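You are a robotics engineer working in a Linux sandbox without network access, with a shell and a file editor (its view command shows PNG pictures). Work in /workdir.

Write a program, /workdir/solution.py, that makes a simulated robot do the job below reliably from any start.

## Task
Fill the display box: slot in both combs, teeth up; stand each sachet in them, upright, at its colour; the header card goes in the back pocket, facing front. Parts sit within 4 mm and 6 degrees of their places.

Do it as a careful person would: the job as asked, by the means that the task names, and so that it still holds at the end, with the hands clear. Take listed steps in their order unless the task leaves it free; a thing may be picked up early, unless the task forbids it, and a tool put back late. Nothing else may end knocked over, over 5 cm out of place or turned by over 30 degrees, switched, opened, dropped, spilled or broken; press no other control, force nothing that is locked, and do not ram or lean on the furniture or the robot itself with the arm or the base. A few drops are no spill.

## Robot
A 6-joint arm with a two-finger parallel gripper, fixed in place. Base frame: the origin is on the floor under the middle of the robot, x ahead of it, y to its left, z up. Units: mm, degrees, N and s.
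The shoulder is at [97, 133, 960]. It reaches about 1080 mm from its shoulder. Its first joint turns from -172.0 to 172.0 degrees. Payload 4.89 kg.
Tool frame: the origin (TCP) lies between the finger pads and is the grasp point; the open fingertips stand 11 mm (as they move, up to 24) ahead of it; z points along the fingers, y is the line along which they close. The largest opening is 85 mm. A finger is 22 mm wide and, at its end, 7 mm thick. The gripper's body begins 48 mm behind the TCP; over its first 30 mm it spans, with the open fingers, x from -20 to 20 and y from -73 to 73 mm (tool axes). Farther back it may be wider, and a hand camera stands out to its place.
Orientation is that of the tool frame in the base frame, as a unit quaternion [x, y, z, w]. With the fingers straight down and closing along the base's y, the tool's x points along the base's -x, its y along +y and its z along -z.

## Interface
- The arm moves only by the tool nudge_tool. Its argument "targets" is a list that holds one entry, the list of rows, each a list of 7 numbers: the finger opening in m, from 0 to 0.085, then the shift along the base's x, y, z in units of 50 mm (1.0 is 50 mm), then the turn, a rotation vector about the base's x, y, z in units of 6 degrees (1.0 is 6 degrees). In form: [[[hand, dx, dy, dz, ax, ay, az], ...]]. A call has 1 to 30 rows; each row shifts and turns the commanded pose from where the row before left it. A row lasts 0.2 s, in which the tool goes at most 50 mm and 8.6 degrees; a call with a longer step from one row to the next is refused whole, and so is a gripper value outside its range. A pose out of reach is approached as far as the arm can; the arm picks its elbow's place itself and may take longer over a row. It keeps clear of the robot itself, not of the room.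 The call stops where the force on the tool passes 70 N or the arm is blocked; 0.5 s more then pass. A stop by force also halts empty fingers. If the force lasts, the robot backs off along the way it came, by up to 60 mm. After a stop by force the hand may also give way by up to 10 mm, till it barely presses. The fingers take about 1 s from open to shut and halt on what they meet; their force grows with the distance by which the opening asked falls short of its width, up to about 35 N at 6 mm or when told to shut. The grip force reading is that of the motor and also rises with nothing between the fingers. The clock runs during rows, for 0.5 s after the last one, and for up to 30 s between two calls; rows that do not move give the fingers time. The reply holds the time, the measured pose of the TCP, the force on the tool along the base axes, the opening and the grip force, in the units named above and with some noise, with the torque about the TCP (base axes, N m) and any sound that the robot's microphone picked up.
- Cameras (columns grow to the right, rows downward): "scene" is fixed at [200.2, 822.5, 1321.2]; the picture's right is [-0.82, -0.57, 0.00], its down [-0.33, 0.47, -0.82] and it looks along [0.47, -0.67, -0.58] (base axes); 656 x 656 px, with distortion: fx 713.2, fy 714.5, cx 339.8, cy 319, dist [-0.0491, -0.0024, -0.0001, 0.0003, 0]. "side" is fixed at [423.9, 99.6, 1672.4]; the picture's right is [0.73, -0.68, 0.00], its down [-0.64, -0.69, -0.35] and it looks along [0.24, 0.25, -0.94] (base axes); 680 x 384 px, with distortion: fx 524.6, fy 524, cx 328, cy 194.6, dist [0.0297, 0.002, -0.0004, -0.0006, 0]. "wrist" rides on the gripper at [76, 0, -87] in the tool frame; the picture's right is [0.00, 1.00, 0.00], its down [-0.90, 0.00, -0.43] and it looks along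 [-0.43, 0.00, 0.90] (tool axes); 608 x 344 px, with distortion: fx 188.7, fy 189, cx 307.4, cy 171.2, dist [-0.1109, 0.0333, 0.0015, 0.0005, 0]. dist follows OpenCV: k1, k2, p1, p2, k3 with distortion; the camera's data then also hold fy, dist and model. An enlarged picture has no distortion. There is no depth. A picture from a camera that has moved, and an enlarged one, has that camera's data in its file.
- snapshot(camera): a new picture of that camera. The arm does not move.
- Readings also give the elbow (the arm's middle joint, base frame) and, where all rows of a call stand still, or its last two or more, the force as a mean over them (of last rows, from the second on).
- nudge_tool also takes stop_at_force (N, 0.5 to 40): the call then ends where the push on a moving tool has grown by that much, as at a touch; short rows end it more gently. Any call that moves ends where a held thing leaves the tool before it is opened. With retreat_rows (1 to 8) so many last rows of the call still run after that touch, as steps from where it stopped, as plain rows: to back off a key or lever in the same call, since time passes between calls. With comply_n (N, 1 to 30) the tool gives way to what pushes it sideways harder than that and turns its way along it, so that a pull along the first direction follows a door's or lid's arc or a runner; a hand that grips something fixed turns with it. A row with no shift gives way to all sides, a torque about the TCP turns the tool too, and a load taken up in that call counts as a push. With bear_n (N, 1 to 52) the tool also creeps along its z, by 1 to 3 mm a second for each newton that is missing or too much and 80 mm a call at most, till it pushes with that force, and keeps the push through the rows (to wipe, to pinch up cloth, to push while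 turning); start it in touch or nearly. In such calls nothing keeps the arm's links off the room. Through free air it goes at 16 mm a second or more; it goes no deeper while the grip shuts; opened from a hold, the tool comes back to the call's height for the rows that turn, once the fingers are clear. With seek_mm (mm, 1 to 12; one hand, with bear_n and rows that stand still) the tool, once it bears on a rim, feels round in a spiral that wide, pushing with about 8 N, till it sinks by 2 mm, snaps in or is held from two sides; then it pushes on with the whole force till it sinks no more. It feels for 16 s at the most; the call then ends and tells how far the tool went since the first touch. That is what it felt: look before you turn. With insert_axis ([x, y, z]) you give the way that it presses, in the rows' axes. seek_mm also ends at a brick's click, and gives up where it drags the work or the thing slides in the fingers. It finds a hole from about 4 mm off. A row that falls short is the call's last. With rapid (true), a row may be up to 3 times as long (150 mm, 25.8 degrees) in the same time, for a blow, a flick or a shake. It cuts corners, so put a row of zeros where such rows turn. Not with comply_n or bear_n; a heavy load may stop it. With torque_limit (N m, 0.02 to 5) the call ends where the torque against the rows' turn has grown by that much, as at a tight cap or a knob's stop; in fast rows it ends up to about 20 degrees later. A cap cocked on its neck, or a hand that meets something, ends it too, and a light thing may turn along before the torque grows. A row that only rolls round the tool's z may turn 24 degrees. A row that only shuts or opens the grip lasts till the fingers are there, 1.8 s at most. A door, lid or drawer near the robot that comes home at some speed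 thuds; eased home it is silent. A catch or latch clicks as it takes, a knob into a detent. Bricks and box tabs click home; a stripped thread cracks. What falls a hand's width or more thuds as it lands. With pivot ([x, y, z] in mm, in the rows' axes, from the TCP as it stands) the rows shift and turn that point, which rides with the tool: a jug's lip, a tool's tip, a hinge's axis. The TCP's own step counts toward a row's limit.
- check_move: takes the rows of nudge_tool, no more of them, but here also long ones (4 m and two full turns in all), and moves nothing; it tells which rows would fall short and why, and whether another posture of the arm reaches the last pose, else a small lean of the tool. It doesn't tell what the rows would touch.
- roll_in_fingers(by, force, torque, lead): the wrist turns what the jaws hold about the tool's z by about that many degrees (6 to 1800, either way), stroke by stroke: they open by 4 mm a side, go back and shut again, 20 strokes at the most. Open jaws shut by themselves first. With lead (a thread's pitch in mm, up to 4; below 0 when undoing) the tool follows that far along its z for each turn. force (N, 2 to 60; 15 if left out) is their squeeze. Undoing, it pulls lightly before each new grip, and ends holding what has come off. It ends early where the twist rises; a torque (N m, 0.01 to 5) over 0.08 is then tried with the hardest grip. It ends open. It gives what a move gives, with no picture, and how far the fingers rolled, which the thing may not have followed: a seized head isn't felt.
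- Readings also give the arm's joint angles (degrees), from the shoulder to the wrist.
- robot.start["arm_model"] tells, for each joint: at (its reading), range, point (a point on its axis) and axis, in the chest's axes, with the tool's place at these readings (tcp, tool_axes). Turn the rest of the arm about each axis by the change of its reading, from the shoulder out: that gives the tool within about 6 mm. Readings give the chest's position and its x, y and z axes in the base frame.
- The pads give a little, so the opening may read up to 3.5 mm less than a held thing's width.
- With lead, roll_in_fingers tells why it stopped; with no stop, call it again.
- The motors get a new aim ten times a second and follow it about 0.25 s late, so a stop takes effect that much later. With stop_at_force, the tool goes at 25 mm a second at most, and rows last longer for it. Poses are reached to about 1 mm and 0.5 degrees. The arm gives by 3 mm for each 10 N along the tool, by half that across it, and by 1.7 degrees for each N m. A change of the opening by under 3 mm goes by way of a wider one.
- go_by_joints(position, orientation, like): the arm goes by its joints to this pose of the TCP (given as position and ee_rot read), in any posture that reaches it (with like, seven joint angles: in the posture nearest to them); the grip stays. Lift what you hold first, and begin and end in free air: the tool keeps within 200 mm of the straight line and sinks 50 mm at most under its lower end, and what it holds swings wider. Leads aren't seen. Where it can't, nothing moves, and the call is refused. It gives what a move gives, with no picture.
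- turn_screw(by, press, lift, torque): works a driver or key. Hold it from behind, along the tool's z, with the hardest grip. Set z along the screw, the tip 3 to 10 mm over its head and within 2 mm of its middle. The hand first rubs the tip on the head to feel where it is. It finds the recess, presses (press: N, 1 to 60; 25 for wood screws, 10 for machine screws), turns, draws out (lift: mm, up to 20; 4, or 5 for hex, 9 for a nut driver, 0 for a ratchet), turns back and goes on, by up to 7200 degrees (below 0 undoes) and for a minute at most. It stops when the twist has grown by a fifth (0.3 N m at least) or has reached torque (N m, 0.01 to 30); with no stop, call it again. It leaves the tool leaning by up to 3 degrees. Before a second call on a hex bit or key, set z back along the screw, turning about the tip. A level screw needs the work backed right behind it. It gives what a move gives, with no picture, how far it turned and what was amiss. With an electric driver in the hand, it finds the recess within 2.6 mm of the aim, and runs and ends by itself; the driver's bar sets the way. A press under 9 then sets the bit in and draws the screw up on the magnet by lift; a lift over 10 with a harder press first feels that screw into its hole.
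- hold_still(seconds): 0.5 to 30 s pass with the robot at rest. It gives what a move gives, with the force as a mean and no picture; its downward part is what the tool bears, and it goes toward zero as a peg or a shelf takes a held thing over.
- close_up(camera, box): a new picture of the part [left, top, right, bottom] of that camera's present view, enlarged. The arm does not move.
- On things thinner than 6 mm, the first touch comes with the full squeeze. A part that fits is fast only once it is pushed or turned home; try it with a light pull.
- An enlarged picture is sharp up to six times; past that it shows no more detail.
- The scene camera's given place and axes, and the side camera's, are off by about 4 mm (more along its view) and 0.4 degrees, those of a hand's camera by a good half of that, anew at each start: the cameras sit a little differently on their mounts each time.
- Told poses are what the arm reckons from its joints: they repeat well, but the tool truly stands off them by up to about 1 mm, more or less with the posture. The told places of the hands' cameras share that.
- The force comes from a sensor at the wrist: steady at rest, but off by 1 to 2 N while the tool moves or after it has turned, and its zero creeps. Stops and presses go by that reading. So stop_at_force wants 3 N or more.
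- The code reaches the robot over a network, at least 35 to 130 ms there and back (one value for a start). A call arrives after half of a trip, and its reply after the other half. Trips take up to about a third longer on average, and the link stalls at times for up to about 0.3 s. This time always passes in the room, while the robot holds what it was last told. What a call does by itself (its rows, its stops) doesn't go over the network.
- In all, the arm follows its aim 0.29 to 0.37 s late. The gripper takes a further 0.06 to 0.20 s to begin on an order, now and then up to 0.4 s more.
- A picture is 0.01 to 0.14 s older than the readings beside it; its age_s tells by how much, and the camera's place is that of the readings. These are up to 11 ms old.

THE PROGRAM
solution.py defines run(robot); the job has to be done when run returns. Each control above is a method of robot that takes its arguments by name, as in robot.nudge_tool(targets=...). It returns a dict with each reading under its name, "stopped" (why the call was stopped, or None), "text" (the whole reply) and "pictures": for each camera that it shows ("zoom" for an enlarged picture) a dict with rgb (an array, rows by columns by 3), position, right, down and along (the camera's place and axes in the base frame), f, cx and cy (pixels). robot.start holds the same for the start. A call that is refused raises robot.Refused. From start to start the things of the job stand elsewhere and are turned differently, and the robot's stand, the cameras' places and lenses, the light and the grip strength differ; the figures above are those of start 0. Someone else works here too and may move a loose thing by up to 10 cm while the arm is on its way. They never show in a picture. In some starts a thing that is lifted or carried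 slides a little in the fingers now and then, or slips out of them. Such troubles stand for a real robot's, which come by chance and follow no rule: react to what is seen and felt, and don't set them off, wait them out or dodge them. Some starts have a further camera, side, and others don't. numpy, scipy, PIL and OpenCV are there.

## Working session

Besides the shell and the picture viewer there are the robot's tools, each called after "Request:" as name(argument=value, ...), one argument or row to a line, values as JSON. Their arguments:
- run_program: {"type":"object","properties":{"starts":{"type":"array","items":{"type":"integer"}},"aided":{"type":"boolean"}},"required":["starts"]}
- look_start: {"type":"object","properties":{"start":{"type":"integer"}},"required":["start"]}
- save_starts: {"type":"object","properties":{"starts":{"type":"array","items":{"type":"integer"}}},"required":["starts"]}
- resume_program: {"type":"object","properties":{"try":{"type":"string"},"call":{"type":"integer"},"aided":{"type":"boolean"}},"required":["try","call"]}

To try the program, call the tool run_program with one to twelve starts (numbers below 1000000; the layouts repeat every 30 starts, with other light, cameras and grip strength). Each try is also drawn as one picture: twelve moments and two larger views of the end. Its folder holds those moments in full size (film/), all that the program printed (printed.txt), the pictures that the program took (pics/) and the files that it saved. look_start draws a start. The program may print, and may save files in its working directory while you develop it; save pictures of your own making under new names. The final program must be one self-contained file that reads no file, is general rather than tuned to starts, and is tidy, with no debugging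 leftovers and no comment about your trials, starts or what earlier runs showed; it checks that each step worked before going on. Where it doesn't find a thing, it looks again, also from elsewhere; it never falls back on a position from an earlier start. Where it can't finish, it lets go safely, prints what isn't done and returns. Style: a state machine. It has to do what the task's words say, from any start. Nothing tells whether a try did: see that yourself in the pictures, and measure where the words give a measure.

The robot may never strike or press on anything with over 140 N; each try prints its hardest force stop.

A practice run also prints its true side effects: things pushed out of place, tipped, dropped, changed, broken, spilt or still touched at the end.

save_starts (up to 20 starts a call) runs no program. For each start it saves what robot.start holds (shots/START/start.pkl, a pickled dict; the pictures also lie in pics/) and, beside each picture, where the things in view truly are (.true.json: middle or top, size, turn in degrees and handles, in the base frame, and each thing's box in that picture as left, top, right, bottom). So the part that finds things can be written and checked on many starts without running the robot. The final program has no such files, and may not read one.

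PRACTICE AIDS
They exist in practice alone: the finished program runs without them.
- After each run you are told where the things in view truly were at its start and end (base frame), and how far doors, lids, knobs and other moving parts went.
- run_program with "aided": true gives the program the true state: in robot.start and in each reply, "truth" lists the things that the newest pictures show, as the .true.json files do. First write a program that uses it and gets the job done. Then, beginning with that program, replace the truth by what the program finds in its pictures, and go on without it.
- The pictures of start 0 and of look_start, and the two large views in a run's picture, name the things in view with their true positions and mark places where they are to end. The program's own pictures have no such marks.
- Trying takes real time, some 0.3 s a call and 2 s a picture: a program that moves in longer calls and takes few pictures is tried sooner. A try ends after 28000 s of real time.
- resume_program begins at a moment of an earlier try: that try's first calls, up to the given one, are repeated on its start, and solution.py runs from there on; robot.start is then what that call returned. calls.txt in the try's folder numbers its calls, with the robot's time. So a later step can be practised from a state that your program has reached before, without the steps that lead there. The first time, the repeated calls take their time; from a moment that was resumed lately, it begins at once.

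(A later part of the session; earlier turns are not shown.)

```bash
cd /workdir; ls; ls dev; wc -l dev/p[0-9]_*; wc -l final_v1.py solution.py; diff -rq dev dev_v9 2>/dev/null | head -20; ls dev/dev_v9 2>/dev/null | head
```

```text
cases027.pkl
dev
dev_v1
dev_v2
dev_v3
dev_v4
dev_v5
dev_v6
dev_v7
dev_v8
dev_v9
final_v1.py
found027.pkl
ls_truth.py
montage.py
pics
runs
shots
solution.py
start0
aided1.py
base.py
build.py
bundle.py
cal0.pkl
cases.py
devlib.py
dry.py
e1.py
e10.py
e2.py
e3.py
e4.py
e5.py
e6.py
e7.py
e8.py
e9.py
explore2.py
explore3.py
finals.py
fits.py
geo.py
m1.py
m2.py
monitor.py
p1_geometry.py
p2_shapes.py
p3_fit.py
p4_find.py
p5_fallen.py
p6_arm.py
p7_plan.py
p8_rescue.py
p9_job.py
probe.py
reach.py
reach2.py
rep.py
rep2.py
rep3.py
rep4.py
show.py
slides.py
sub.py
t1.py
t10.py
t11.py
t12.py
t13.py
t14.py
t15.py
t16.py
t17.py
t18.py
t19.py
t2.py
t20.py
t21.py
t22.py
t23.py
t24.py
t25.py
t26.py
t27.py
t28.py
t29.py
t3.py
t30.py
t31.py
t32.py
t33.py
t34.py
t35.py
t36.py
t37.py
t38.py
t39.py
t4.py
t40.py
t41.py
t42.py
t43.py
t44.py
t45.py
t46.py
t47.py
t48.py
t49.py
t5.py
t50.py
t51.py
t52.py
t53.py
t54.py
t55.py
t56.py
t57.py
t58.py
t59.py
t6.py
t60.py
t61.py
t62.py
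t7.py
t8.py
t9.py
tile.py
x_card.py
x_draw.py
x_drop.py
x_flat.py
x_lean.py
x_lift.py
x_lift2.py
x_quick.py
x_shallow.py
   68 dev/p1_geometry.py
  203 dev/p2_shapes.py
  213 dev/p3_fit.py
  198 dev/p4_find.py
   80 dev/p5_fallen.py
  172 dev/p6_arm.py
  150 dev/p7_plan.py
   71 dev/p8_rescue.py
  634 dev/p9_job.py
 1789 total
  1800 final_v1.py
  1946 solution.py
  3746 total
Files dev/p7_plan.py and dev_v9/p7_plan.py differ
Files dev/p9_job.py and dev_v9/p9_job.py differ
Only in dev: rep4.py
Only in dev: t62.py
Files dev/x_drop.py and dev_v9/x_drop.py differ
Only in dev: x_shallow.py
```

```bash
cd /workdir; cp final_v1.py solution.py; cat dev/p9_job.py
```

```text
# ---------------------------------------------------------------- the job

TABLE_HEIGHTS = np.arange(660.0, 781.0, 20.0)
SURVEY_SPOTS = ((-260, -60), (-140, -210), (140, -210), (260, -90),
                (-380, -170), (-200, 20), (0, -120), (360, -190))
SURVEY_STANCES = ((90, 280), (55, 250), (125, 300))
SEEK_SPOTS, SEEK_RADIUS = ((-140, -40), (0, -130), (140, -40), (0, 30)), 160.0
MAX_ATTEMPTS, MAX_SEARCHES, MAX_MISSES, MAX_MISHAPS = 6, 10, 2, 40
TOUCH_FORCE, FIRST_LIFT, SAFE_HEIGHT = 4.0, 30.0, 200.0
SQUEEZE, SEAM_WIDTH, WIDTH_CHANGE = 8.0, 4.3, 0.25
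SEAM_REACH, SLIDE_ROOM, MAX_SLIDE, MAX_PIVOT, EARLY_TOUCH = 18.0, 15.0, 8.0, 3.0, 2.0
SEARCH_STEPS = (0, 0, 1, -1, 2, -2)
BOX_YIELD, PARTING_LEAN = 0.7, 2.0
HOOK_GAP, DRAW_LENGTHS = 18.0, range(5, 31, 5)
SHIFT_LIMIT, ANGLE_LIMIT = 4.0 + 1.5, 6.0 + 2.0     # what the task allows, and the scatter of a measurement


def box_spots(start):
    """Where to look for the box: wherever the fixed cameras show stripes, then all round the robot."""
    fixed = [View(picture) for name, picture in start["pictures"].items() if name != "wrist"]
    height = np.median(TABLE_HEIGHTS)
    spots = [box.pose[:3, 3] for box in box_candidates(fixed, SHOULDER + 400 * X, 750, [height], 8.0, 2)[:3]]
    return spots + [transform(pose(*SHOULDER[:2], height, rz=turn), 700 * X) for turn in (35, 0, 70, -35, -70)]


@dataclass
class Handling:
    """How the part at hand is taken to its place, and how far that has got."""
    kind: Kind
    grip: np.ndarray                # the tool's planned pose in the part's frame
    turn: float                     # of the part in its place
    origin: np.ndarray = None       # the part's pose in its rack
    stance: np.ndarray = None       # from that to the pose in which it is stood there after a fall
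    grasped: np.ndarray = None      # the part's pose in the tool's frame as the fingers shut
    width: float = None             # between the fingers then
    released: np.ndarray = None     # the tool's pose as it let go in the box
    delivered: bool = False
    box_confirmed: bool = False
    retaken: bool = False
    jams: int = 0
    searches: int = 0
    misses: int = 0                 # of the fingers at it since it fell


class Job:
    """The state machine. Each state is a method that returns the next state."""

    def __init__(self, robot):
        self.robot, self.arm = robot, Arm(robot)
        self.box, self.places, self.box_drawn = None, [], False
        self.waiting, self.filled = [], {}      # the parts in the racks, and the part in each place
        self.fallen = {}                        # the sachets that lie about, each with its handling
        self.emptied = []                       # the blocks of rack that parts were taken from
        self.place = self.part = self.handling = None
        self.attempts, self.mishaps = Counter(), 0
        self.box_spots, self.stances = iter(2 * box_spots(robot.start)), itertools.cycle(SURVEY_STANCES)

    def run(self):
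        state = self.find_box
        while state:
            try:
                state = state()
            except (Mishap, self.robot.Refused) as mishap:
                print(f"{state.__name__}: {mishap}")
                self.mishaps += 1
                if self.mishaps < MAX_MISHAPS:
                    state = self.recover
                else:
                    state = self.give_up if self.mishaps < MAX_MISHAPS + 3 else self.report

    # -- what is known

    @property
    def holding(self):
        return self.part is not None and self.part.holder is self.arm

    @property
    def lost(self):
        """Whether the part at hand has been lifted and is now neither held nor seen anywhere."""
        lifted = self.handling is not None and self.handling.origin is not None
        return lifted and self.part not in self.bodies

    @property
    def standing(self):
        return [self.box, *self.filled.values(), *self.waiting, *self.fallen] if self.box else []

    @property
    def bodies(self):
        return self.standing + [self.part] * self.holding

    @property
    def kind(self):
        return self.handling.kind

    @property
    def target(self):
        return self.box.pose @ self.place.local @ pose(rz=self.handling.turn)

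    @property
    def front(self):
        """The box's frame, turned if need be so that y points away from the robot."""
        away = self.box.pose[:2, 1] @ (self.box.pose[:2, 3] - SHOULDER[:2]) > 0
        return self.box.pose @ pose(rz=0 if away else 180)

    def empty_places(self):
        return [place for place in self.places if place not in self.filled]

    def racks(self):
        return self.emptied + [Body("rack", KINDS[part.shape].rack, upright(part)) for part in self.waiting]

    def free_slots(self):
        others = [body for body in self.bodies if body is not self.part]
        return [rack.pose for rack in self.emptied
                if rack.shape is KINDS[SACHET].rack and not overlaps(Body("sachet", SACHET, rack.pose), others)]

    def blocked(self, part, heights):
        """Whether a fallen sachet lies over the part, between two heights from its upper edge."""
        length, _, top = part.shape.size
        points = transform(part.pose, grid(np.linspace(-0.5, 0.5, 15) * length, 0, top + np.arange(*heights, 5.0)))
        return any(body.distance(points) < 8 for body in self.fallen)

    def covered(self, part):
        return self.blocked(part, (-25, 30))

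    def open_places(self):
        """The empty places of the earliest step that can still be worked on."""
        empty = self.empty_places()
        if any(place.shape is COMB for place in empty):
            empty = [place for place in empty if place.shape is not SACHET]
        empty = [place for place in empty if self.attempts[place] < MAX_ATTEMPTS
                 and not self.blocked(place.occupant(self.box), (-place.shape.size[2], 80))]
        return [place for place in empty if place.shape is empty[0].shape]

    def next_place(self):
        """The first open place for which a part stands ready, and those parts; or None."""
        for place in self.open_places():
            suited = [part for part in self.waiting if place.suits(part) and not self.covered(part)]
            if suited:
                return place, suited
        return None

    def sachets_go_first(self):
        """Whether there is still a sachet to be placed while one lies about, which may give that one room."""
        work = self.next_place()
        return work is not None and work[0].shape is SACHET

    def box_too_far(self):
        """Whether the box, empty and not drawn nearer yet, has a place for a comb or the card at the end of the arm's reach."""
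        farther = shifted(self.box.pose, 5 * self.front[:3, 1])
        return not (self.filled or self.box_drawn) and not all(
            any(choose_grip(part, farther @ place.local, []) for part in self.waiting if place.suits(part))
            for place in self.places if place.shape is not SACHET)

    def missing(self):
        """How many parts of each sort have not been found, the card first: it would pass for a green sachet."""
        wanted = Counter((place.shape, place.colour) for place in reversed(self.empty_places()))
        return wanted - Counter((part.shape, part.colour) for part in [*self.waiting, *self.fallen])

    # -- moving and looking

    def outline(self):
        """Points, in the tool's frame, on the hand and on what it holds, also where that would be after a slide."""
        points = [WRIST_SKIN, hand_shape(self.arm.opening).skin(12.0)]
        if self.holding:
            points += [transform(self.part.local @ pose(z=-slide), self.part.shape.skin(8.0)) for slide in (0, SLIDE_ROOM)]
        return np.concatenate(points)

    def travel(self, goal):
        self.arm.move(*route(self.arm.aim, goal, self.outline(), self.standing), rest=1)

    def rise(self):
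        height = max(0.0, self.box.pose[2, 3] + SAFE_HEIGHT - self.arm.pose[2, 3])
        clear = leaned(shifted(self.arm.pose, height * Z), self.arm.pose[:3, 3] - 80 * Z, 15, passing=True)
        if clear is not None:
            self.arm.move(clear, step=15)

    def look_from(self, tool, pivot, shown):
        """A picture of the points shown from that pose, leaned to be reached and raised to be clear of things."""
        for height in np.arange(0, 100, 20):
            goal = leaned(shifted(tool, height * Z), pivot, 45)
            if goal is not None and clearance([goal], self.outline(), self.standing) > 10:
                self.travel(goal)
                return self.arm.look(shown)
        raise Mishap("the camera cannot get to its place")

    def look_down(self, point, yaw, height, shown, pitch=0.0):
        return self.look_from(pose(*point, rz=yaw) @ pose(ry=-pitch) @ pose(30, 0, height) @ DOWN, point, shown)

    def look_around(self, point, yaw, height, span):
        return self.look_down(point, yaw, height, point + grid((-span, span), (-span, span), (0, 100)))

    def look_beside(self, part, tool, side):
        """A picture of a standing part from just over the grasp, a little to one side of its plane."""
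        step = side * KINDS[part.shape].side_step * part.pose[:3, 1]
        return self.look_from(shifted(tool, step + 60 * Z), tool[:3, 3] - 60 * Z, part.corners())

    def look_facing(self, part, side):
        """A picture of one face of a standing part, with both its ends."""
        foot = upright(part)
        point = transform(foot, (0, side * 0.5 * part.shape.size[2], 0))
        return self.look_down(point, heading(foot) - side * 90, part.shape.size[2] + 100, part.corners())

    def look_into_box(self):
        """Two pictures of all that is in the box, which is searched for if it is not where it was."""
        if not self.search_box(self.look_around(self.box.pose[:3, 3], heading(self.front) + 90, 280, 220)):
            self.search_box(self.look_around(self.box.pose[:3, 3], heading(self.front) + 45, 280, 220))
        return [self.look_down(transform(self.front, (x, -30, 0)), heading(self.front) + 90, 240,
                               self.box.corners() + 40 * Z) for x in (-70, 70)]

    def box_guesses(self, view, believed):
        """Where the box was, then where the view shows its colours and those of the parts in it."""
        yield believed
        pattern = pattern_of(self.box) + [(colour, weight / SLOTS, transform(place.local, points))
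                                          for place, part in self.filled.items() if place.shape is not COMB
                                          for colour, weight, points in pattern_of(part)]
        for _, matrix in candidates(pattern, [view], believed[:3, 3], 160, heading(believed) + np.arange(-60, 61, 3), 3.0, 4):
            yield matrix

    def search_box(self, view):
        """Refit the box in a view that shows it whole. Short of a sure fit, the colours decide among the guesses."""
        believed, fits = self.box.pose, []
        for guess in self.box_guesses(view, believed):
            self.box.pose = guess
            agreement = measure(self.box, [view], self.bodies, 14.0)
            if agreement > SURE_FIT:
                return True
            fits.append((colour_match(self.box, [view], self.bodies) + 0.3 * agreement, agreement, self.box.pose))
        _, agreement, best = max(fits, key=lambda fit: fit[0])
        self.box.pose = best if agreement else believed
        return agreement > 0

    def box_is_there(self):
        return measure(self.box, [self.arm.look(self.box.corners())], self.bodies) or self.handling.box_confirmed

    def confirm(self, place, views):
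        """Count the place as filled only if its part is seen in it, in the views or else from close by."""
        part = self.filled.setdefault(place, place.occupant(self.box))

        def sits(views):
            part.local = place.local
            if not measure(part, views, self.bodies):
                return False
            shift, angle = misplacement(part, self.box.pose @ place.local)
            return shift < SHIFT_LIMIT and angle < ANGLE_LIMIT

        if views and sits(views):
            return True
        for side in np.array([1, -1]) * near_side(part):
            view = self.look_facing(place.occupant(self.box), side)
            measure(self.box, [view], self.bodies, 8.0)
            if sits([view]):
                return True
        del self.filled[place]
        return False

    # -- the part in the hand

    def check_grip(self):
        if not self.arm.gripping or self.arm.width > self.kind.width + 2.0:
            raise Mishap(f"the {self.part.name} is not between the fingers")

    def take_hold(self, over, *way):
        """Go to the first pose, feel the way through the others and shut the fingers."""
        self.travel(over)
        if self.arm.move(*way, step=10, touch=1.5 * TOUCH_FORCE):
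            raise Mishap(f"the fingers met something at the {self.part.name}")
        if self.kind.feel:
            self.arm.move(shifted(way[-1], -self.kind.feel * uphill(way[-1])), step=1.2, touch=TOUCH_FORCE)
        self.arm.set_fingers(max(0.0, self.kind.width - SQUEEZE))
        self.check_grip()

    def measure_hold(self):
        """Correct the part's pose in the hand, and return how far it has slid down since the grasp.

        A comb is seen. A sachet is felt, for it thins towards its seam. The card shows it only at a touch.
        """
        self.check_grip()
        grasped = self.handling.grasped
        if self.part.shape is SACHET and self.arm.width < SEAM_WIDTH:
            self.part.local = grasped @ pose(z=inverse(grasped)[2, 3] - SACHET_SIZE[2] - SEAM_REACH)
        if self.part.shape is COMB:
            believed, self.part.local = self.part.local, grasped @ pose(z=-11)
            view = self.arm.look(self.part.corners())
            if fit_edges(self.part, [view], [], [(3, 1.5, 14, 0, 9, 0)], (3, 0.7, 15, 0.1, 4, 0.3)) < 0.45:
                self.part.local = believed
        return -twist(inverse(grasped) @ self.part.local)[2]

    def hold_is_firm(self):
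        """Whether the part still lies in the fingers as it was grasped."""
        steady = abs(self.arm.width - self.handling.width) < WIDTH_CHANGE
        return self.measure_hold() < MAX_SLIDE and steady

    def has_pivoted(self):
        """Whether the part has turned in the fingers, as a long one does when only its end touches."""
        before = self.part.local
        self.measure_hold()
        return abs(twist(inverse(before) @ self.part.local)[4]) > MAX_PIVOT

    def touched_early(self):
        """Whether a touch came with the part believed over the box. It has slid by that much, which is noted."""
        gap = self.part.corners()[:, 2].min() - self.box.corners()[:, 2].max()
        if gap > EARLY_TOUCH:
            self.part.local = self.part.local @ pose(z=-gap)
        return gap > EARLY_TOUCH

    def over_rack(self, height):
        """The tool pose that holds the part so high over the floor of the slot that it came from."""
< truncated lines 308-345 >
...eading(self.front) + turn, height + pitch / 2,
                                            self.box.corners(), pitch))
                if not pitch:
                    self.search_box(views[-1])
            box = face_box(self.box, views[-2:])
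            if box and calibrate(box, views, least=3) and calibrate(box, views, least=4):
                self.box, self.places = box, places_in(box)
                return self.survey
        raise Mishap("the pictures of the box do not agree")

    def survey(self):
        """Look round the box from ever more spots, and then from other stances, until every part is found."""
        self.arm.opening, self.waiting = 85.0, [part for part in self.waiting if self.covered(part)]
        centre = transform(self.front, (0, -60, RACK_FLOOR))
        for turn, height in itertools.islice(self.stances, len(SURVEY_STANCES)):
            views = []
            for spot in SURVEY_SPOTS:
                views.append(self.look_around(transform(self.front, (*spot, 0)), heading(self.front) + turn, height, 330))
                if len(views) >= 4 and len(views) % 2 == 0:
                    for (shape, colour), wanted in self.missing().items():
                        self.waiting += find_standing(shape, colour, wanted, views, centre, 480, self.bodies)
                    if not self.missing():
                        return self.draw_box if self.box_too_far() else self.choose
        return self.choose

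    def draw_box(self):
        """Hook the empty box by its near wall, and draw it as much nearer as there is room for."""
        nearer, walls = -self.front[:3, 1], transform(self.box.pose, BOX.skin())
        length = max((length for length in DRAW_LENGTHS
                      if all(body.distance(walls + length * nearer) > 5 for body in self.waiting + self.racks())), default=0)
        tip = transform(self.front, (0, INNER_Y[0] + HOOK_GAP + 8, RIM - 12))
        hook = leaned(pose(*tip) @ pointing(heading(self.front)) @ pose(z=-FINGERTIP), tip, 25)
        self.box_drawn, self.arm.opening = True, 0.0
        if hook is None:
            raise Mishap("the box is out of reach")
        self.travel(hook @ pose(z=-50))
        self.arm.move(hook, shifted(hook, (HOOK_GAP + length) * nearer), step=5, touch=2 * TOUCH_FORCE)
        self.box.pose = shifted(self.box.pose, length * nearer)
        return self.recover

    def choose(self):
        """Take up the first empty place for which there is a part; after a failure, with another part.

        Before the card comes, go back to any sachet that was left lying.
        """
        work, places, self.handling = self.next_place(), self.open_places(), None
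        lying = [part for part, handling in self.fallen.items() if handling.searches < MAX_SEARCHES]
        if lying and not self.sachets_go_first():
            self.part, self.handling = lying[0], self.fallen.pop(lying[0])
            return self.seek
        if work is None:
            self.attempts.update(places * MAX_ATTEMPTS)
            return self.choose if places else self.inspect
        self.place, suited = work
        self.part = suited[self.attempts[self.place] % len(suited)]
        self.attempts[self.place] += 1
        return self.approach

    def approach(self):
        """Plan the grip, and measure the part from close by."""
        plan = choose_grip(self.part, self.box.pose @ self.place.local, self.bodies)
        if plan is None:
            raise Mishap(f"no grip on the {self.part.name} reaches its place")
        self.handling = Handling(KINDS[self.part.shape], *plan)
        self.arm.opening = self.kind.opening
        grasp = upright(self.part) @ self.handling.grip
        nearer = near_side(self.part)
        views = [self.look_facing(self.part, nearer)] if self.part.shape is CARD else []
        for side, enough in ((nearer, SURE_FIT), (-nearer, 0.0)):
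            views.append(self.look_beside(self.part, grasp, side))
            if locate(self.part, views, self.bodies) > enough:
                return self.grasp
        raise Mishap(f"the {self.part.name} is not where it was")

    def grasp(self):
        foot, grip = upright(self.part), self.handling.grip
        tools = picking(foot, grip, self.kind)
        if tools is None:
            return self.choose
        self.take_hold(*tools[:2])
        in_plane = twist(grip @ inverse(self.arm.pose) @ foot) * (1, 0, 1, 0, 1, 0)
        self.part.holder, self.part.local = self.arm, inverse(grip) @ pose(*in_plane)
        self.handling.grasped, self.handling.origin, self.handling.width = self.part.local, self.part.pose, self.arm.width
        self.waiting.remove(self.part)
        self.emptied.append(Body("rack", self.kind.rack, self.part.pose))
        return self.lift

    def lift(self):
        """Draw the part out of its slot; stand it back and take it anew if it does not stay firm in the fingers."""
        for height, step in ((FIRST_LIFT, 10), (self.kind.lifted - RACK_FLOOR, 25)):
            self.arm.move(self.over_rack(height), step=step)
            if not self.hold_is_firm():
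                print(f"the {self.part.name} slid in the fingers")
                return self.put_back
        return self.carry

    def carry(self):
        """Bring the part high over its place, and see that the box is still there."""
        self.check_grip()
        self.travel(self.way_in()[0])
        self.handling.delivered = True
        self.measure_hold()
        return self.insert if self.box_is_there() else self.follow_box

    def follow_box(self):
        """Look for the box from higher up, the part still in the hand."""
        believed = self.box.pose
        for turn in (90, 45):
            if self.search_box(self.look_around(believed[:3, 3], heading(self.front) + turn, 280, 220)):
                self.handling.box_confirmed = norm(twist(inverse(believed) @ self.box.pose)) < 2.0
                return self.go_on
        raise Mishap("the box is not to be seen")

    def go_on(self):
        """After a hitch, bring the part to its place once more if that is still worth trying."""
        self.attempts[self.place] += 1
        in_reach = placing(self.target, inverse(self.part.local), self.part.shape)
        return self.carry if in_reach and self.attempts[self.place] <= MAX_ATTEMPTS else self.put_back

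    def insert(self):
        """Line the part up over its slot, feel it through the mouth and lower it until it touches."""
        if self.arm.move(self.way_in()[1], step=10, touch=TOUCH_FORCE, rest=1):
            raise Mishap(f"the {self.part.name} met something over the box")
        if not self.box_is_there():
            return self.follow_box
        if self.handling.jams:
            self.measure_hold()
        aside = SEARCH_STEPS[self.handling.jams] * self.target[:3, :2] @ self.kind.search
        hover, *entry, through, deep = (shifted(tool, aside) for tool in self.way_in()[1:])
        self.arm.move(hover)
        if entry:
            touched = self.arm.move(entry[0], step=1.2, touch=TOUCH_FORCE)
            if touched and self.touched_early():
                print(f"the {self.part.name} slid in the fingers")
                self.arm.move(hover, step=10)
                return self.put_back
            over = (self.arm.pose[2, 3] - entry[0][2, 3] + 3.0) * Z * touched
            self.arm.move(*(shifted(tool, over) for tool in entry), step=2, touch=2 * TOUCH_FORCE)
        if not (self.arm.move(through, step=1.2, touch=TOUCH_FORCE) or self.has_pivoted()):
            self.arm.move(shifted(deep, -3 * Z), step=3, touch=TOUCH_FORCE)
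            self.check_grip()
            return self.release
        print(f"the {self.part.name} caught on the way in")
        self.handling.jams, self.handling.box_confirmed = self.handling.jams + 1, False
        self.arm.move(hover, step=10)
        return self.insert if self.handling.jams < len(SEARCH_STEPS) else self.put_back

    def release(self):
        """Let go. A sachet leans away from the one before it meanwhile, or the finger would tip that over."""
        if self.part.shape is SACHET:
            self.arm.move(turned(self.arm.aim, self.target[:3, 3], PARTING_LEAN * self.box.pose[:3, 1]))
        self.handling.released = self.arm.aim
        self.box.pose = shifted(self.box.pose, BOX_YIELD * self.kind.sway * near_end(self.target) * self.target[:3, 0])
        self.let_go()
        self.filled[self.place] = self.place.occupant(self.box)
        return self.check

    def check(self):
        """See that the part sits in its place."""
        views = []
        if self.part.shape is not CARD:
            free_side = np.sign(self.part.pose[:3, 1] @ self.box.pose[:3, :3] @ (1, -1, 0))
            views.append(self.look_beside(self.part, self.target @ self.handling.grip, free_side))
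            measure(self.box, views, self.bodies)
        if self.confirm(self.place, views):
            return self.choose
        print(f"the {self.place.name} does not sit right")
        return self.seek if self.part.shape is SACHET or self.handling.retaken else self.retake

    def retake(self):
        """Take hold of the part where it was let go, and draw it out of the box for another try."""
        self.handling.retaken, self.arm.opening = True, 2 * self.kind.release
        self.take_hold(shifted(self.handling.released, 50 * uphill(self.handling.released)), self.handling.released)
        self.part.attach(self.arm)
        self.arm.move(*reversed(self.way_in()[1:-1]), step=5)
        return self.carry

    def put_back(self):
        """Stand the part in the rack."""
        self.check_grip()
        seat, over = self.over_rack(0), self.over_rack(FIRST_LIFT)
        if self.handling.stance is not None or norm(self.arm.aim[:2, 3] - over[:2, 3]) > 4:
            self.travel(self.over_rack(self.kind.lifted - RACK_FLOOR))
            self.arm.move(over, step=10, touch=TOUCH_FORCE)
        for step in (0, 1, -1, 0.3):
            aside = step * self.kind.doubt * self.handling.origin[:3, 1]
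            if step:
                self.arm.move(shifted(self.arm.aim, 8 * Z), step=4)
                self.arm.move(shifted(seat, aside + (self.arm.aim - seat)[2, 3] * Z), touch=TOUCH_FORCE)
            self.arm.move(shifted(seat, aside - 6 * Z), step=2, touch=TOUCH_FORCE)
            if self.arm.pose[2, 3] < seat[2, 3] + 8:
                break
        self.let_go()
        self.handling.delivered = False
        return self.seek

    def recover(self):
        """Get clear; then go on with the part in the hand, seek it if it is lost, or look afresh."""
        if not self.places:
            self.box = None
            return self.find_box
        if self.holding and not self.arm.gripping:
            self.part.attach(None)
        if not self.holding and (self.arm.gripping or self.arm.opening == 0):
            self.arm.set_fingers(min(85.0, self.arm.width + 6.0))
        self.rise()
        if self.holding:
            return self.go_on if self.handling.stance is None else self.put_back
        self.fallen.pop(self.part, None)
        if self.lost and self.handling.searches < MAX_SEARCHES:
            return self.seek
        self.look_into_box()
        return self.survey

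    def seek(self):
        """Look round the spot where the part was last known: it may stand in its place or its rack, or lie askew."""
        self.handling.searches += 1
        self.rise()
        self.arm.opening, likeliest = 85.0, self.part.pose
        views = self.look_into_box()
        if self.handling.delivered and self.confirm(self.place, views):
            return self.choose
        for _ in range(2):
            away = (likeliest[:3, 3] - SHOULDER)[:2]
            spot = np.r_[SHOULDER[:2] + away * max(1.0, (MIN_REACH + 200) / norm(away)), self.box.pose[2, 3]]
            shown = spot + grid((-SEEK_RADIUS, SEEK_RADIUS), (-SEEK_RADIUS, SEEK_RADIUS), (0, 100))
            views = [self.look_down(spot + self.front[:3, :2] @ offset, heading(self.front) + 90, 220, shown)
                     for offset in SEEK_SPOTS]
            self.part.pose = self.handling.origin
            if locate(self.part, views, self.bodies) > FAIR_FIT:
                self.waiting.append(self.part)
                return self.choose
            if self.part.shape is not SACHET:
                break
            likeliest, agreement = find_fallen(self.part.colour, likeliest, views, spot, SEEK_RADIUS,
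                                               self.bodies + self.racks())
            self.part.pose = likeliest
            if agreement > FAIR_FIT:
                self.fallen[self.part], self.handling.delivered = self.handling, False
                return self.retrieve if self.handling.searches < MAX_SEARCHES else self.choose
        return self.survey

    def retrieve(self):
        """Take a fallen sachet where the fingers have room, and lift it clear."""
        plan = choose_rescue(self.part, self.free_slots(), self.bodies + self.racks(), self.box.pose[2, 3])
        if plan is None or self.handling.misses == MAX_MISSES:
            print(f"the fingers have no room at the fallen {self.part.name}")
            self.handling.misses = 0
            if not self.sachets_go_first():
                self.handling.searches = MAX_SEARCHES
            return self.choose
        self.handling.misses += 1
        self.handling.kind, grip, self.handling.origin, self.handling.stance = plan
        self.arm.opening, grasp = self.kind.opening, self.part.pose @ grip
        self.take_hold(*way_to(grasp))
        del self.fallen[self.part]
        self.handling.misses = 0
        along_pads = twist(inverse(grasp) @ self.arm.pose) * (1, 0, 1, 0, 1, 0)
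        self.part.holder, self.part.local = self.arm, inverse(grip @ pose(*along_pads))
        self.arm.move(shifted(self.arm.aim, BACK_OFF * uphill(grasp)), step=8)
        return self.put_back

    def inspect(self):
        """Look over all but the combs, which are hidden now; go back to any place that turns out empty."""
        self.arm.opening = 85.0
        views = self.look_into_box()
        for place in [place for place in self.filled if place.shape is not COMB]:
            self.confirm(place, views)
        return self.survey if self.open_places() else self.report

    def give_up(self):
        """Set down what is in the hand, and get clear."""
        if self.holding:
            self.arm.move(shifted(self.arm.aim, (self.box.pose[2, 3] - self.part.pose[2, 3]) * Z), step=3, touch=TOUCH_FORCE)
            self.let_go()
        if self.box:
            self.rise()
        return self.report

    def report(self):
        if not self.places:
            print("Not done: the box was not found.")
        elif self.empty_places():
            print("Not done:", ", ".join(place.name for place in self.empty_places()))
        else:
            print("The display box is filled.")


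def run(robot):
    Job(robot).run()
```

```bash
cd /workdir; cat dev/p6_arm.py dev/p7_plan.py dev/p8_rescue.py
```

```text
# ---------------------------------------------------------------- the arm

SHOULDER, WRIST_LENGTH, WRIST_OFFSET, WRIST_LINK = np.array([60.0, 0.0, 960.0]), 242.0, 133.0, 100.0
MIN_REACH, MAX_STRETCH, SPARE_STRETCH, MAX_ROLL = 400.0, 806.0, 6.0, 170.0
FINGERTIP, WIDE_GAP, EMPTY_WIDTH, STRIDE = 24.0, 15.0, 0.8, 40.0
DOWN = pose(ry=180)
WRIST_SKIN = wrist_shape().skin(12.0)


class Mishap(Exception):
    """A step did not go as planned."""


def pointing(yaw, pitch=0.0):
    """Fingers down, the camera looking along yaw; pitch swings the fingers that way too."""
    return pose(rz=yaw) @ pose(ry=-pitch) @ DOWN


def bearing(point):
    return np.degrees(np.arctan2(point[1] - SHOULDER[1], point[0] - SHOULDER[0]))


def tilt_of(tool):
    return np.degrees(np.arccos(np.clip(-tool[2, 2], -1, 1)))


def uphill(tool):
    """The steepest way up along the pads."""
    way = Z - tool[2, 1] * tool[:3, 1]
    return way / norm(way)


def posture(tool):
    """How far upper arm and forearm stretch for this pose, and the first and last joint's angles."""
    wrist = tool[:3, 3] - WRIST_LENGTH * tool[:3, 2] - SHOULDER
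    first = np.arctan2(wrist[1], wrist[0]) - np.arcsin(min(1.0, WRIST_OFFSET / norm(wrist[:2])))
    side = np.array([-np.sin(first), np.cos(first), 0.0])
    link = np.cross(tool[:3, 2], side)
    link /= norm(link)
    last = np.arctan2(link @ tool[:3, 1], -link @ tool[:3, 0])
    return norm(wrist - WRIST_OFFSET * side - WRIST_LINK * link), np.degrees(first), np.degrees(last)


def tilt_and_yaw(tool):
    """The tool's tilt from fingers down, as a rotation vector, and its yaw as the last joint counts it."""
    axis = np.cross(-Z, tool[:3, 2])
    tilt = tilt_of(tool) * axis / max(norm(axis), 1e-9)
    _, first, last = posture(tool)
    return np.r_[tilt[:2], first - last + wrapped(heading(pose(0, 0, 0, *-tilt) @ tool @ DOWN) - first + last)]


def between(start, end, step):
    """Poses on the way from start to end, at most step mm and 7 degrees apart."""
    first, last = (np.r_[tool[:3, 3], tilt_and_yaw(tool)] for tool in (start, end))
    count = int(max(norm((last - first)[:3]) / step, norm((last - first)[3:]) / 7.0)) + 1
    return [pose(*values[:5]) @ pointing(values[5]) for values in np.linspace(first, last, count + 1)[1:]]


def leaned(tool, pivot, limit, axis=None, passing=False):
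    """The pose, leaned towards the robot about a level axis just enough to be reached, or None.

    The arm's spare stretch is used only at the limit of the lean. Unless the hand is just passing,
    the pose must also leave room to the robot and to the last joint's end.
    """
    across = pose(rz=bearing(pivot))[:3, 1]
    axis = -across if axis is None else -np.sign(axis @ across) * axis
    for angle in np.arange(0, limit + 0.01, 0.5):
        candidate = turned(tool, pivot, angle * axis)
        stretch, _, last = posture(candidate)
        if stretch <= MAX_STRETCH + SPARE_STRETCH * (angle == limit):
            roomy = abs(last) <= MAX_ROLL and norm((candidate[:3, 3] - SHOULDER)[:2]) > MIN_REACH
            return candidate if roomy or passing else None
    return None


class Arm:
    """Moves the tool to poses of the base frame, and takes pictures with the hand camera."""

    def __init__(self, robot):
        self.robot, self.reading = robot, robot.start
        self.lens = robot.start["pictures"]["wrist"]
        self.camera = inverse(self.pose) @ View(self.lens).told
        self.mount = np.zeros(6)
        self.opening = 85.0
        self.aim = self.pose        # the commanded pose, which the measured one scatters round

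    @property
    def pose(self):
        matrix = pose(*self.reading["position"])
        matrix[:3, :3] = Rotation.from_quat(self.reading["ee_rot"]).as_matrix()
        return matrix

    @property
    def width(self):
        return self.reading["gripper_width"]

    @property
    def gripping(self):
        return self.width > self.opening + EMPTY_WIDTH

    def move(self, *targets, step=STRIDE, touch=None, rest=0):
        """Go through the poses. With touch (N), stop at a contact and return whether there was one."""
        poses = [self.aim]
        for target in targets:
            poses += between(poses[-1], target, step)
        poses += poses[-1:] * rest
        rows = [[self.opening / 1000, *(b[:3, 3] - a[:3, 3]) / 50, *twist(b @ inverse(a))[3:] / 6]
                for a, b in zip(poses, poses[1:])]
        options = {"stop_at_force": touch} if touch else {}
        for first in range(0, len(rows), 30):
            self.reading = self.robot.nudge_tool(targets=[np.array(rows[first:first + 30]).tolist()], **options)
            self.aim, stopped = self.pose, self.reading["stopped"]
            if touch and stopped and "as much as was asked" in stopped:
                return True
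            if stopped:
                raise Mishap(stopped)
        miss = twist(inverse(poses[-1]) @ self.pose)
        if norm(miss[:3]) > 6.0:
            raise Mishap("the arm fell short of its aim")
        if norm(miss[:3]) < 2.0:
            self.aim = poses[-1] @ pose(*0.25 * miss)
        return False

    def set_fingers(self, opening):
        self.opening = opening
        self.move(rest=3)

    def look(self, points, border=15.0):
        """An enlarged picture that just holds the points."""
        height, width = self.lens["rgb"].shape[:2]
        local = transform(inverse(self.pose @ self.camera), points)
        rays = np.c_[np.clip(local[:, :2] / np.maximum(local[:, 2:], 10.0), -1.7, 1.7), np.ones(len(local))]
        pixels = cv2.projectPoints(rays, np.zeros(3), np.zeros(3), lens_matrix(self.lens),
                                   np.array(self.lens["dist"], float))[0][:, 0]
        low, high = np.clip([pixels.min(axis=0) - border, pixels.max(axis=0) + border], 0, (width, height))
        half = np.clip(np.max((high - low) / (width, height)), 0.3, 1.0) * np.array([width, height]) / 2
        middle = np.clip((low + high) / 2, half, (width, height) - half)
        reply = self.robot.close_up(camera="wrist", box=np.round(np.r_[middle - half, middle + half]).astype(int).tolist())
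        return View(reply["pictures"]["zoom"], self.mount, Body("hand", hand_shape(self.width), self.pose))


def clearance(tools, points, bodies):
    """The least gap between the bodies and some points of the tool frame, over several poses."""
    cloud = np.concatenate([transform(tool, points) for tool in tools])
    cloud = cloud[cloud[:, 2] < max((body.corners()[:, 2].max() for body in bodies), default=0) + 30]
    return min((body.distance(cloud) for body in bodies if len(cloud)), default=30.0)


def route(start, goal, points, bodies):
    """Waypoints from start to goal that lift the points of the tool frame clear over the bodies.

    They cross at the least height that leaves a wide gap, else as high as the arm can.
    """
    def passed(tool):
        return leaned(tool, tool[:3, 3] - 100 * Z, 30, passing=True)

    def gap(way):
        return clearance([tool for a, b in zip(way, way[1:]) for tool in between(a, b, 10.0)], points, bodies)

    least, found = min(WIDE_GAP, 0.8 * clearance([start, goal], points, bodies)), None
    for height in max(start[2, 3], goal[2, 3]) + np.arange(0, 260, 15):
        over = [tool if height - tool[2, 3] < 1 else passed(shifted(tool, (height - tool[2, 3]) * Z)) for tool in (start, goal)]
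        if any(tool is None for tool in over):
            continue
        across = [over[0], *map(passed, between(*over, STRIDE)[:-1]), over[1]]
        if all(tool is not None for tool in across) and gap([start, *across, goal]) >= least:
            found = [start, *across, goal]
            if gap(across) >= WIDE_GAP:
                break
    if found is None:
        raise Mishap("there is no free way for the hand")
    return [b for a, b in zip(found, found[1:]) if not np.allclose(a, b)]
# ---------------------------------------------------------------- how each part is handled

@dataclass(frozen=True)
class Kind:
    """How to handle a kind of part. Heights are those of its foot over the foot of the box."""
    width: float                # between the shut fingers
    opening: float              # of the fingers as they come down round it
    release: float              # and as they leave it
    holds: tuple                # where along it the fingers may take it
    depths: tuple               # of the grasp point under its top, with the hand upright and at full pitch
    max_pitch: float            # of the hand, within the part's plane
    side_step: float            # of the camera, to see its face
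    lifted: float               # clear of its rack and its neighbours
    high: float                 # clear of all that is in the box before it
    hover: float                # just over the mouth of its slot
    mouth: float
    seat: float
    search: tuple               # the step aside after it has caught on the mouth
    rack: Shape
    tilt: float = 0.0           # within its plane, if it goes in by one corner
    sway: float = 0.0           # of that corner, to either side of its place
    max_lean: float = 0.0       # out of its plane, which its rack and its slot leave room for
    feel: float = 0.0           # how far the fingers feel on past the grasp, for what it lies on
    doubt: float = 1.0          # about where its foot is, when it is stood back


KINDS = {
    COMB: Kind(width=4.0, opening=22.0, release=10.0, holds=tuple(PITCH * np.arange(-3, 4)), depths=(-1.0, -1.0),
               max_pitch=55, side_step=0.0, lifted=68.0, high=80.0, hover=60.0, mouth=RIM, seat=FLOOR,
               search=(0.0, 1.2), rack=rack_shape((156, 44, 12)), tilt=4.0, sway=2.0),
    SACHET: Kind(width=5.0, opening=22.0, release=8.5, holds=(-15.0, 0.0, 15.0), depths=(10.0, 2.0),
                 max_pitch=35, side_step=45.0, lifted=112.0, high=128.0, hover=62.0, mouth=FLOOR + COMB_SIZE[2],
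                 seat=FLOOR + SPINE, search=(2.0, 0.0), rack=rack_shape((86, 31, 24)), max_lean=4.0),
    CARD: Kind(width=3.0, opening=50.0, release=9.0, holds=(-55.0, -28.0, 0.0, 28.0, 55.0), depths=(10.0, 10.0),
               max_pitch=50, side_step=60.0, lifted=62.0, high=130.0, hover=90.0, mouth=RIM, seat=FLOOR,
               search=(0.0, 0.9), rack=rack_shape((126, 26, 22)), tilt=7.0, sway=3.5, max_lean=7.0),
}
POCKET_PLAY, AIR_LEAN, THROUGH, CORNER_DEPTH = 1.6, 12.0, 10.0, 7.0


@dataclass(eq=False)
class Place:
    """Where a part belongs, in the box's frame."""
    name: str
    shape: Shape
    local: np.ndarray
    colour: str = None

    def suits(self, part):
        return part.shape is self.shape and part.colour == self.colour

    def occupant(self, box):
        """A part that stands exactly in this place."""
        return Body(self.name, self.shape, self.local, self.colour, holder=box)


def places_in(box):
    places = [Place(f"{name} comb", COMB, pose(0, y, FLOOR)) for name, y in zip(("back", "front"), GUIDES_Y)]
    for slot in range(SLOTS):
        colour = box.colour[slot * len(box.colour) // SLOTS]
        local = pose((slot - (SLOTS - 1) / 2) * PITCH, MIDDLE_Y, KINDS[SACHET].seat, rz=90)
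        places.append(Place(f"{colour} sachet in slot {slot + 1}", SACHET, local, colour))
    return places + [Place("header card", CARD, pose(0, POCKET_Y, FLOOR))]


def upright(part):
    """The part's pose once the fingers have righted it in its slot."""
    foot = transform(part.pose, (0, 0, 12)) - 12 * Z
    return pose(*foot, rz=heading(part.pose))


def near_side(part):
    """The sign of the part's y that points to the robot."""
    return np.sign(part.pose[:3, 1] @ (SHOULDER - part.pose[:3, 3]))


def near_end(target):
    """The sign of the pose's x that points to the robot."""
    return np.sign(target[:3, 0] @ (SHOULDER - target[:3, 3]))


def holding(foot, height, grip, max_lean):
    """The tool pose that holds a part with its foot at a height over the pose foot, or None."""
    raised = shifted(foot, height * Z)
    return leaned(raised @ grip, raised[:3, 3], max_lean, raised[:3, 0])


def lean_of(matrix):
    """How far a part leans out of the upright plane."""
    return abs(np.degrees(np.arcsin(matrix[2, 1])))


def picking(foot, grip, kind):
    """The tool poses over the part, at the grasp and with the part lifted, or None."""
    grasp = holding(foot, 0, grip, kind.max_lean)
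    if grasp is None:
        return None
    over = shifted(grasp, (kind.depths[0] + FINGERTIP + 16) * Z)
    tools = [leaned(over, over[:3, 3], 6), grasp, holding(foot, kind.lifted - RACK_FLOOR, grip, 2 * kind.max_lean)]
    return None if any(tool is None for tool in tools) else tools


def placing(target, grip, shape):
    """The tool poses with the part high over its place, hovering, through the mouth, and at its deepest.

    A comb or the card fits its slot closely from end to end. So it goes in by one corner, short of the
    slot's end, and slides to that end before the other corner comes down: three more poses after hovering.
    """
    def held(height, max_lean, motion=np.eye(4)):
        return holding(target, height - kind.seat, motion @ grip, max_lean)

    kind, end = KINDS[shape], near_end(target)
    way, sway = [held(kind.hover, 0)], pose(end * kind.sway)
    if kind.tilt:
        corner = end * shape.size[0] / 2
        tilt = pose(corner, ry=end * kind.tilt) @ pose(-corner)
        way = [held(kind.hover, AIR_LEAN, inverse(sway) @ tilt)]
        way += [held(kind.mouth - CORNER_DEPTH, AIR_LEAN, motion) for motion in (inverse(sway) @ tilt, sway @ tilt, sway)]
    tools = [held(kind.high, AIR_LEAN), *way, held(kind.mouth - THROUGH, kind.max_lean, sway)]
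    if any(tool is None for tool in tools):
        return None
    slope = np.tan(np.radians(lean_of(tools[-1] @ inverse(grip))))
    depth = min(kind.mouth - kind.seat, POCKET_PLAY / max(slope, 1e-3))
    return tools + [shifted(tools[-1], (THROUGH - depth) * Z)]


def choose_grip(part, target, bodies):
    """The tool's pose in the part's frame, and the turn of the target, that suit both ends best."""
    kind, foot = KINDS[part.shape], upright(part)
    pitches = np.arange(-kind.max_pitch, kind.max_pitch + 1, 5)
    turns = (0,) if part.shape is CARD else (0, 180)
    options = []
    for hold, pitch, side in itertools.product(kind.holds, pitches, (0, 180)):
        depth = np.interp(abs(pitch), (0, kind.max_pitch), kind.depths)
        grip = pose(hold, 0, part.shape.size[2] - depth) @ pointing(side, pitch)
        pick = picking(foot, grip, kind)
        for turn in turns if pick else ():
            place = placing(target @ pose(rz=turn), grip, part.shape)
            rolls = place and [posture(tool)[2] for tool in (pick[1], place[-1])]
            if place and max(np.abs(rolls)) < MAX_ROLL - 10:
                leans = sum(lean_of(tool @ inverse(grip)) for tool in (pick[1], place[-1]))
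                strain = max(posture(tool)[0] for tool in pick + place) - (MAX_STRETCH - 15)
                swing = abs(rolls[0] - rolls[1]) + abs(rolls[0]) / 4
                cost = max(-pitch, 1.5 * pitch) / 10 + abs(hold) / 25 + 2 * leans + max(strain, 0) / 8 + swing / 60
                options.append((cost, grip, turn, pick + place))
    others = [body for body in bodies if body is not part]
    for _, grip, turn, tools in sorted(options, key=lambda option: option[0]):
        if clearance(tools, WRIST_SKIN, others) > 3.0:
            return grip, turn
    return None
# ---------------------------------------------------------------- taking up a sachet that has fallen
# One that stands or leans is pinched by its faces and stood upright in an empty slot of a rack.
# One that lies flat is first spanned by its long edges and stood there on its end.

BACK_OFF, MAX_TILT, TIP_GAP, LYING, MAX_SLOPE = 45.0, 58.0, 3.0, 45.0, 0.12
PINCHED = [replace(KINDS[SACHET], opening=opening) for opening in (22.0, 15.0, 10.0)]
SPANNED = replace(KINDS[SACHET], width=SACHET_SIZE[2], opening=85.0, release=85.0, feel=10.0, doubt=3.5)
UPRIGHT = [pose(rz=turn) for turn in (0, 180)]
ON_END = [turn @ pose(z=SACHET_SIZE[0] / 2, ry=end) @ inverse(TO_MIDDLE) for turn in UPRIGHT for end in (-90, 90)]


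def pinches():
    """Grips on the faces, near the upper edge, that have the pads on the sachet and the palm off it; and their costs."""
    half_x, _, top = SACHET.size / (2, 2, 1)
    spots = [(x, top) for x in np.linspace(-45, 45, 7)] + [*itertools.product((-half_x, half_x), (45, 57, 69))]
    pads, palm = grid((-10, 0, 10), 0, (16, 22)), grid((-10, 0, 10), 0, (-18, -30))
    for (x, z), pitch, side, shallow in itertools.product(spots, np.arange(-45, 46, 15), (0, 180), (0, 1)):
        grip = pose(x, 0, z) @ pointing(side, pitch) @ pose(z=2 - 12 * shallow)
        on = [np.all(np.abs(transform(inverse(TO_MIDDLE) @ grip, points)) <= SACHET.size / 2, axis=1).mean()
              for points in (pads, palm)]
        if on[0] > 0.8 and on[1] == 0:
            yield grip, abs(pitch) / 30 + abs(x) / 40 + 2 * shallow


def spans():
    """Grips across the long edges, the hand slanting and the corners of its fingertips just short of them; and their costs."""
    for x, roll, face, side, slant in itertools.product(np.linspace(-40, 40, 5), (-20, -10, 0, 10, 20), (-90, 90),
                                                        (0, 180), (-45, -35, 35, 45)):
        square = TO_MIDDLE @ pose(x, rx=roll + face) @ pose(rz=side)
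        depth = SACHET_SIZE[2] / 2 * np.sin(np.radians(abs(roll))) - TIP_GAP
        yield square @ pose(z=depth, ry=slant) @ pose(11 * np.sign(slant), 0, -11), 8 + abs(roll) / 5 + abs(x) / 40


@cache
def hand_points(kind):
    return np.r_[WRIST_SKIN, hand_shape(kind.opening).skin(7.0), hand_shape(kind.width - 2).skin(7.0)]


def way_to(grasp):
    """The tool poses on the way to a fallen sachet."""
    back = grasp @ pose(z=-BACK_OFF)
    return shifted(back, BACK_OFF * Z), back, grasp @ pose(z=-BACK_OFF / 2), grasp


def choose_rescue(sachet, slots, bodies, table):
    """The best kind of hold, grip, slot and stance in it for a fallen sachet, or None."""
    def room(tools, kind):
        grasp, hand = tools[-1], hand_points(kind)
        reached = [*tools, shifted(grasp, 2 * BACK_OFF * Z)]
        if tilt_of(grasp) > MAX_TILT or any(leaned(tool, tool[:3, 3], 0) is None for tool in reached):
            return 0.0
        return min(clearance(tools, hand, others), transform(grasp, hand)[:, 2].min() - table)

    def takings(matrix, kind, grips):
        for grip, cost in grips:
            gap = room(way_to(matrix @ grip), kind)
            if gap > 0:
                yield cost + tilt_of(matrix @ grip) / 15 + 40 / kind.opening - min(gap, 5.0), kind, grip

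    others, by_faces = [body for body in bodies if body is not sachet], list(pinches())
    options = [option for kind in PINCHED for option in takings(sachet.pose, kind, by_faces)]
    if lean_of(sachet.pose) > LYING:
        level = [(grip, cost) for grip, cost in spans() if abs((sachet.pose @ grip)[2, 1]) < MAX_SLOPE]
        options += takings(sachet.pose, SPANNED, level)
    for _, kind, grip in sorted(options, key=lambda option: option[0]):
        stands = [(room([slot @ stance @ grip], kind), slot, stance)
                  for slot, stance in itertools.product(slots, ON_END if kind is SPANNED else UPRIGHT)]
        for gap, slot, stance in sorted(stands, key=lambda stand: -stand[0]):
            if gap > 2.0 and (kind is not SPANNED or any(takings(slot @ stance, PINCHED[1], by_faces))):
                return kind, grip, slot, stance
    return None
```

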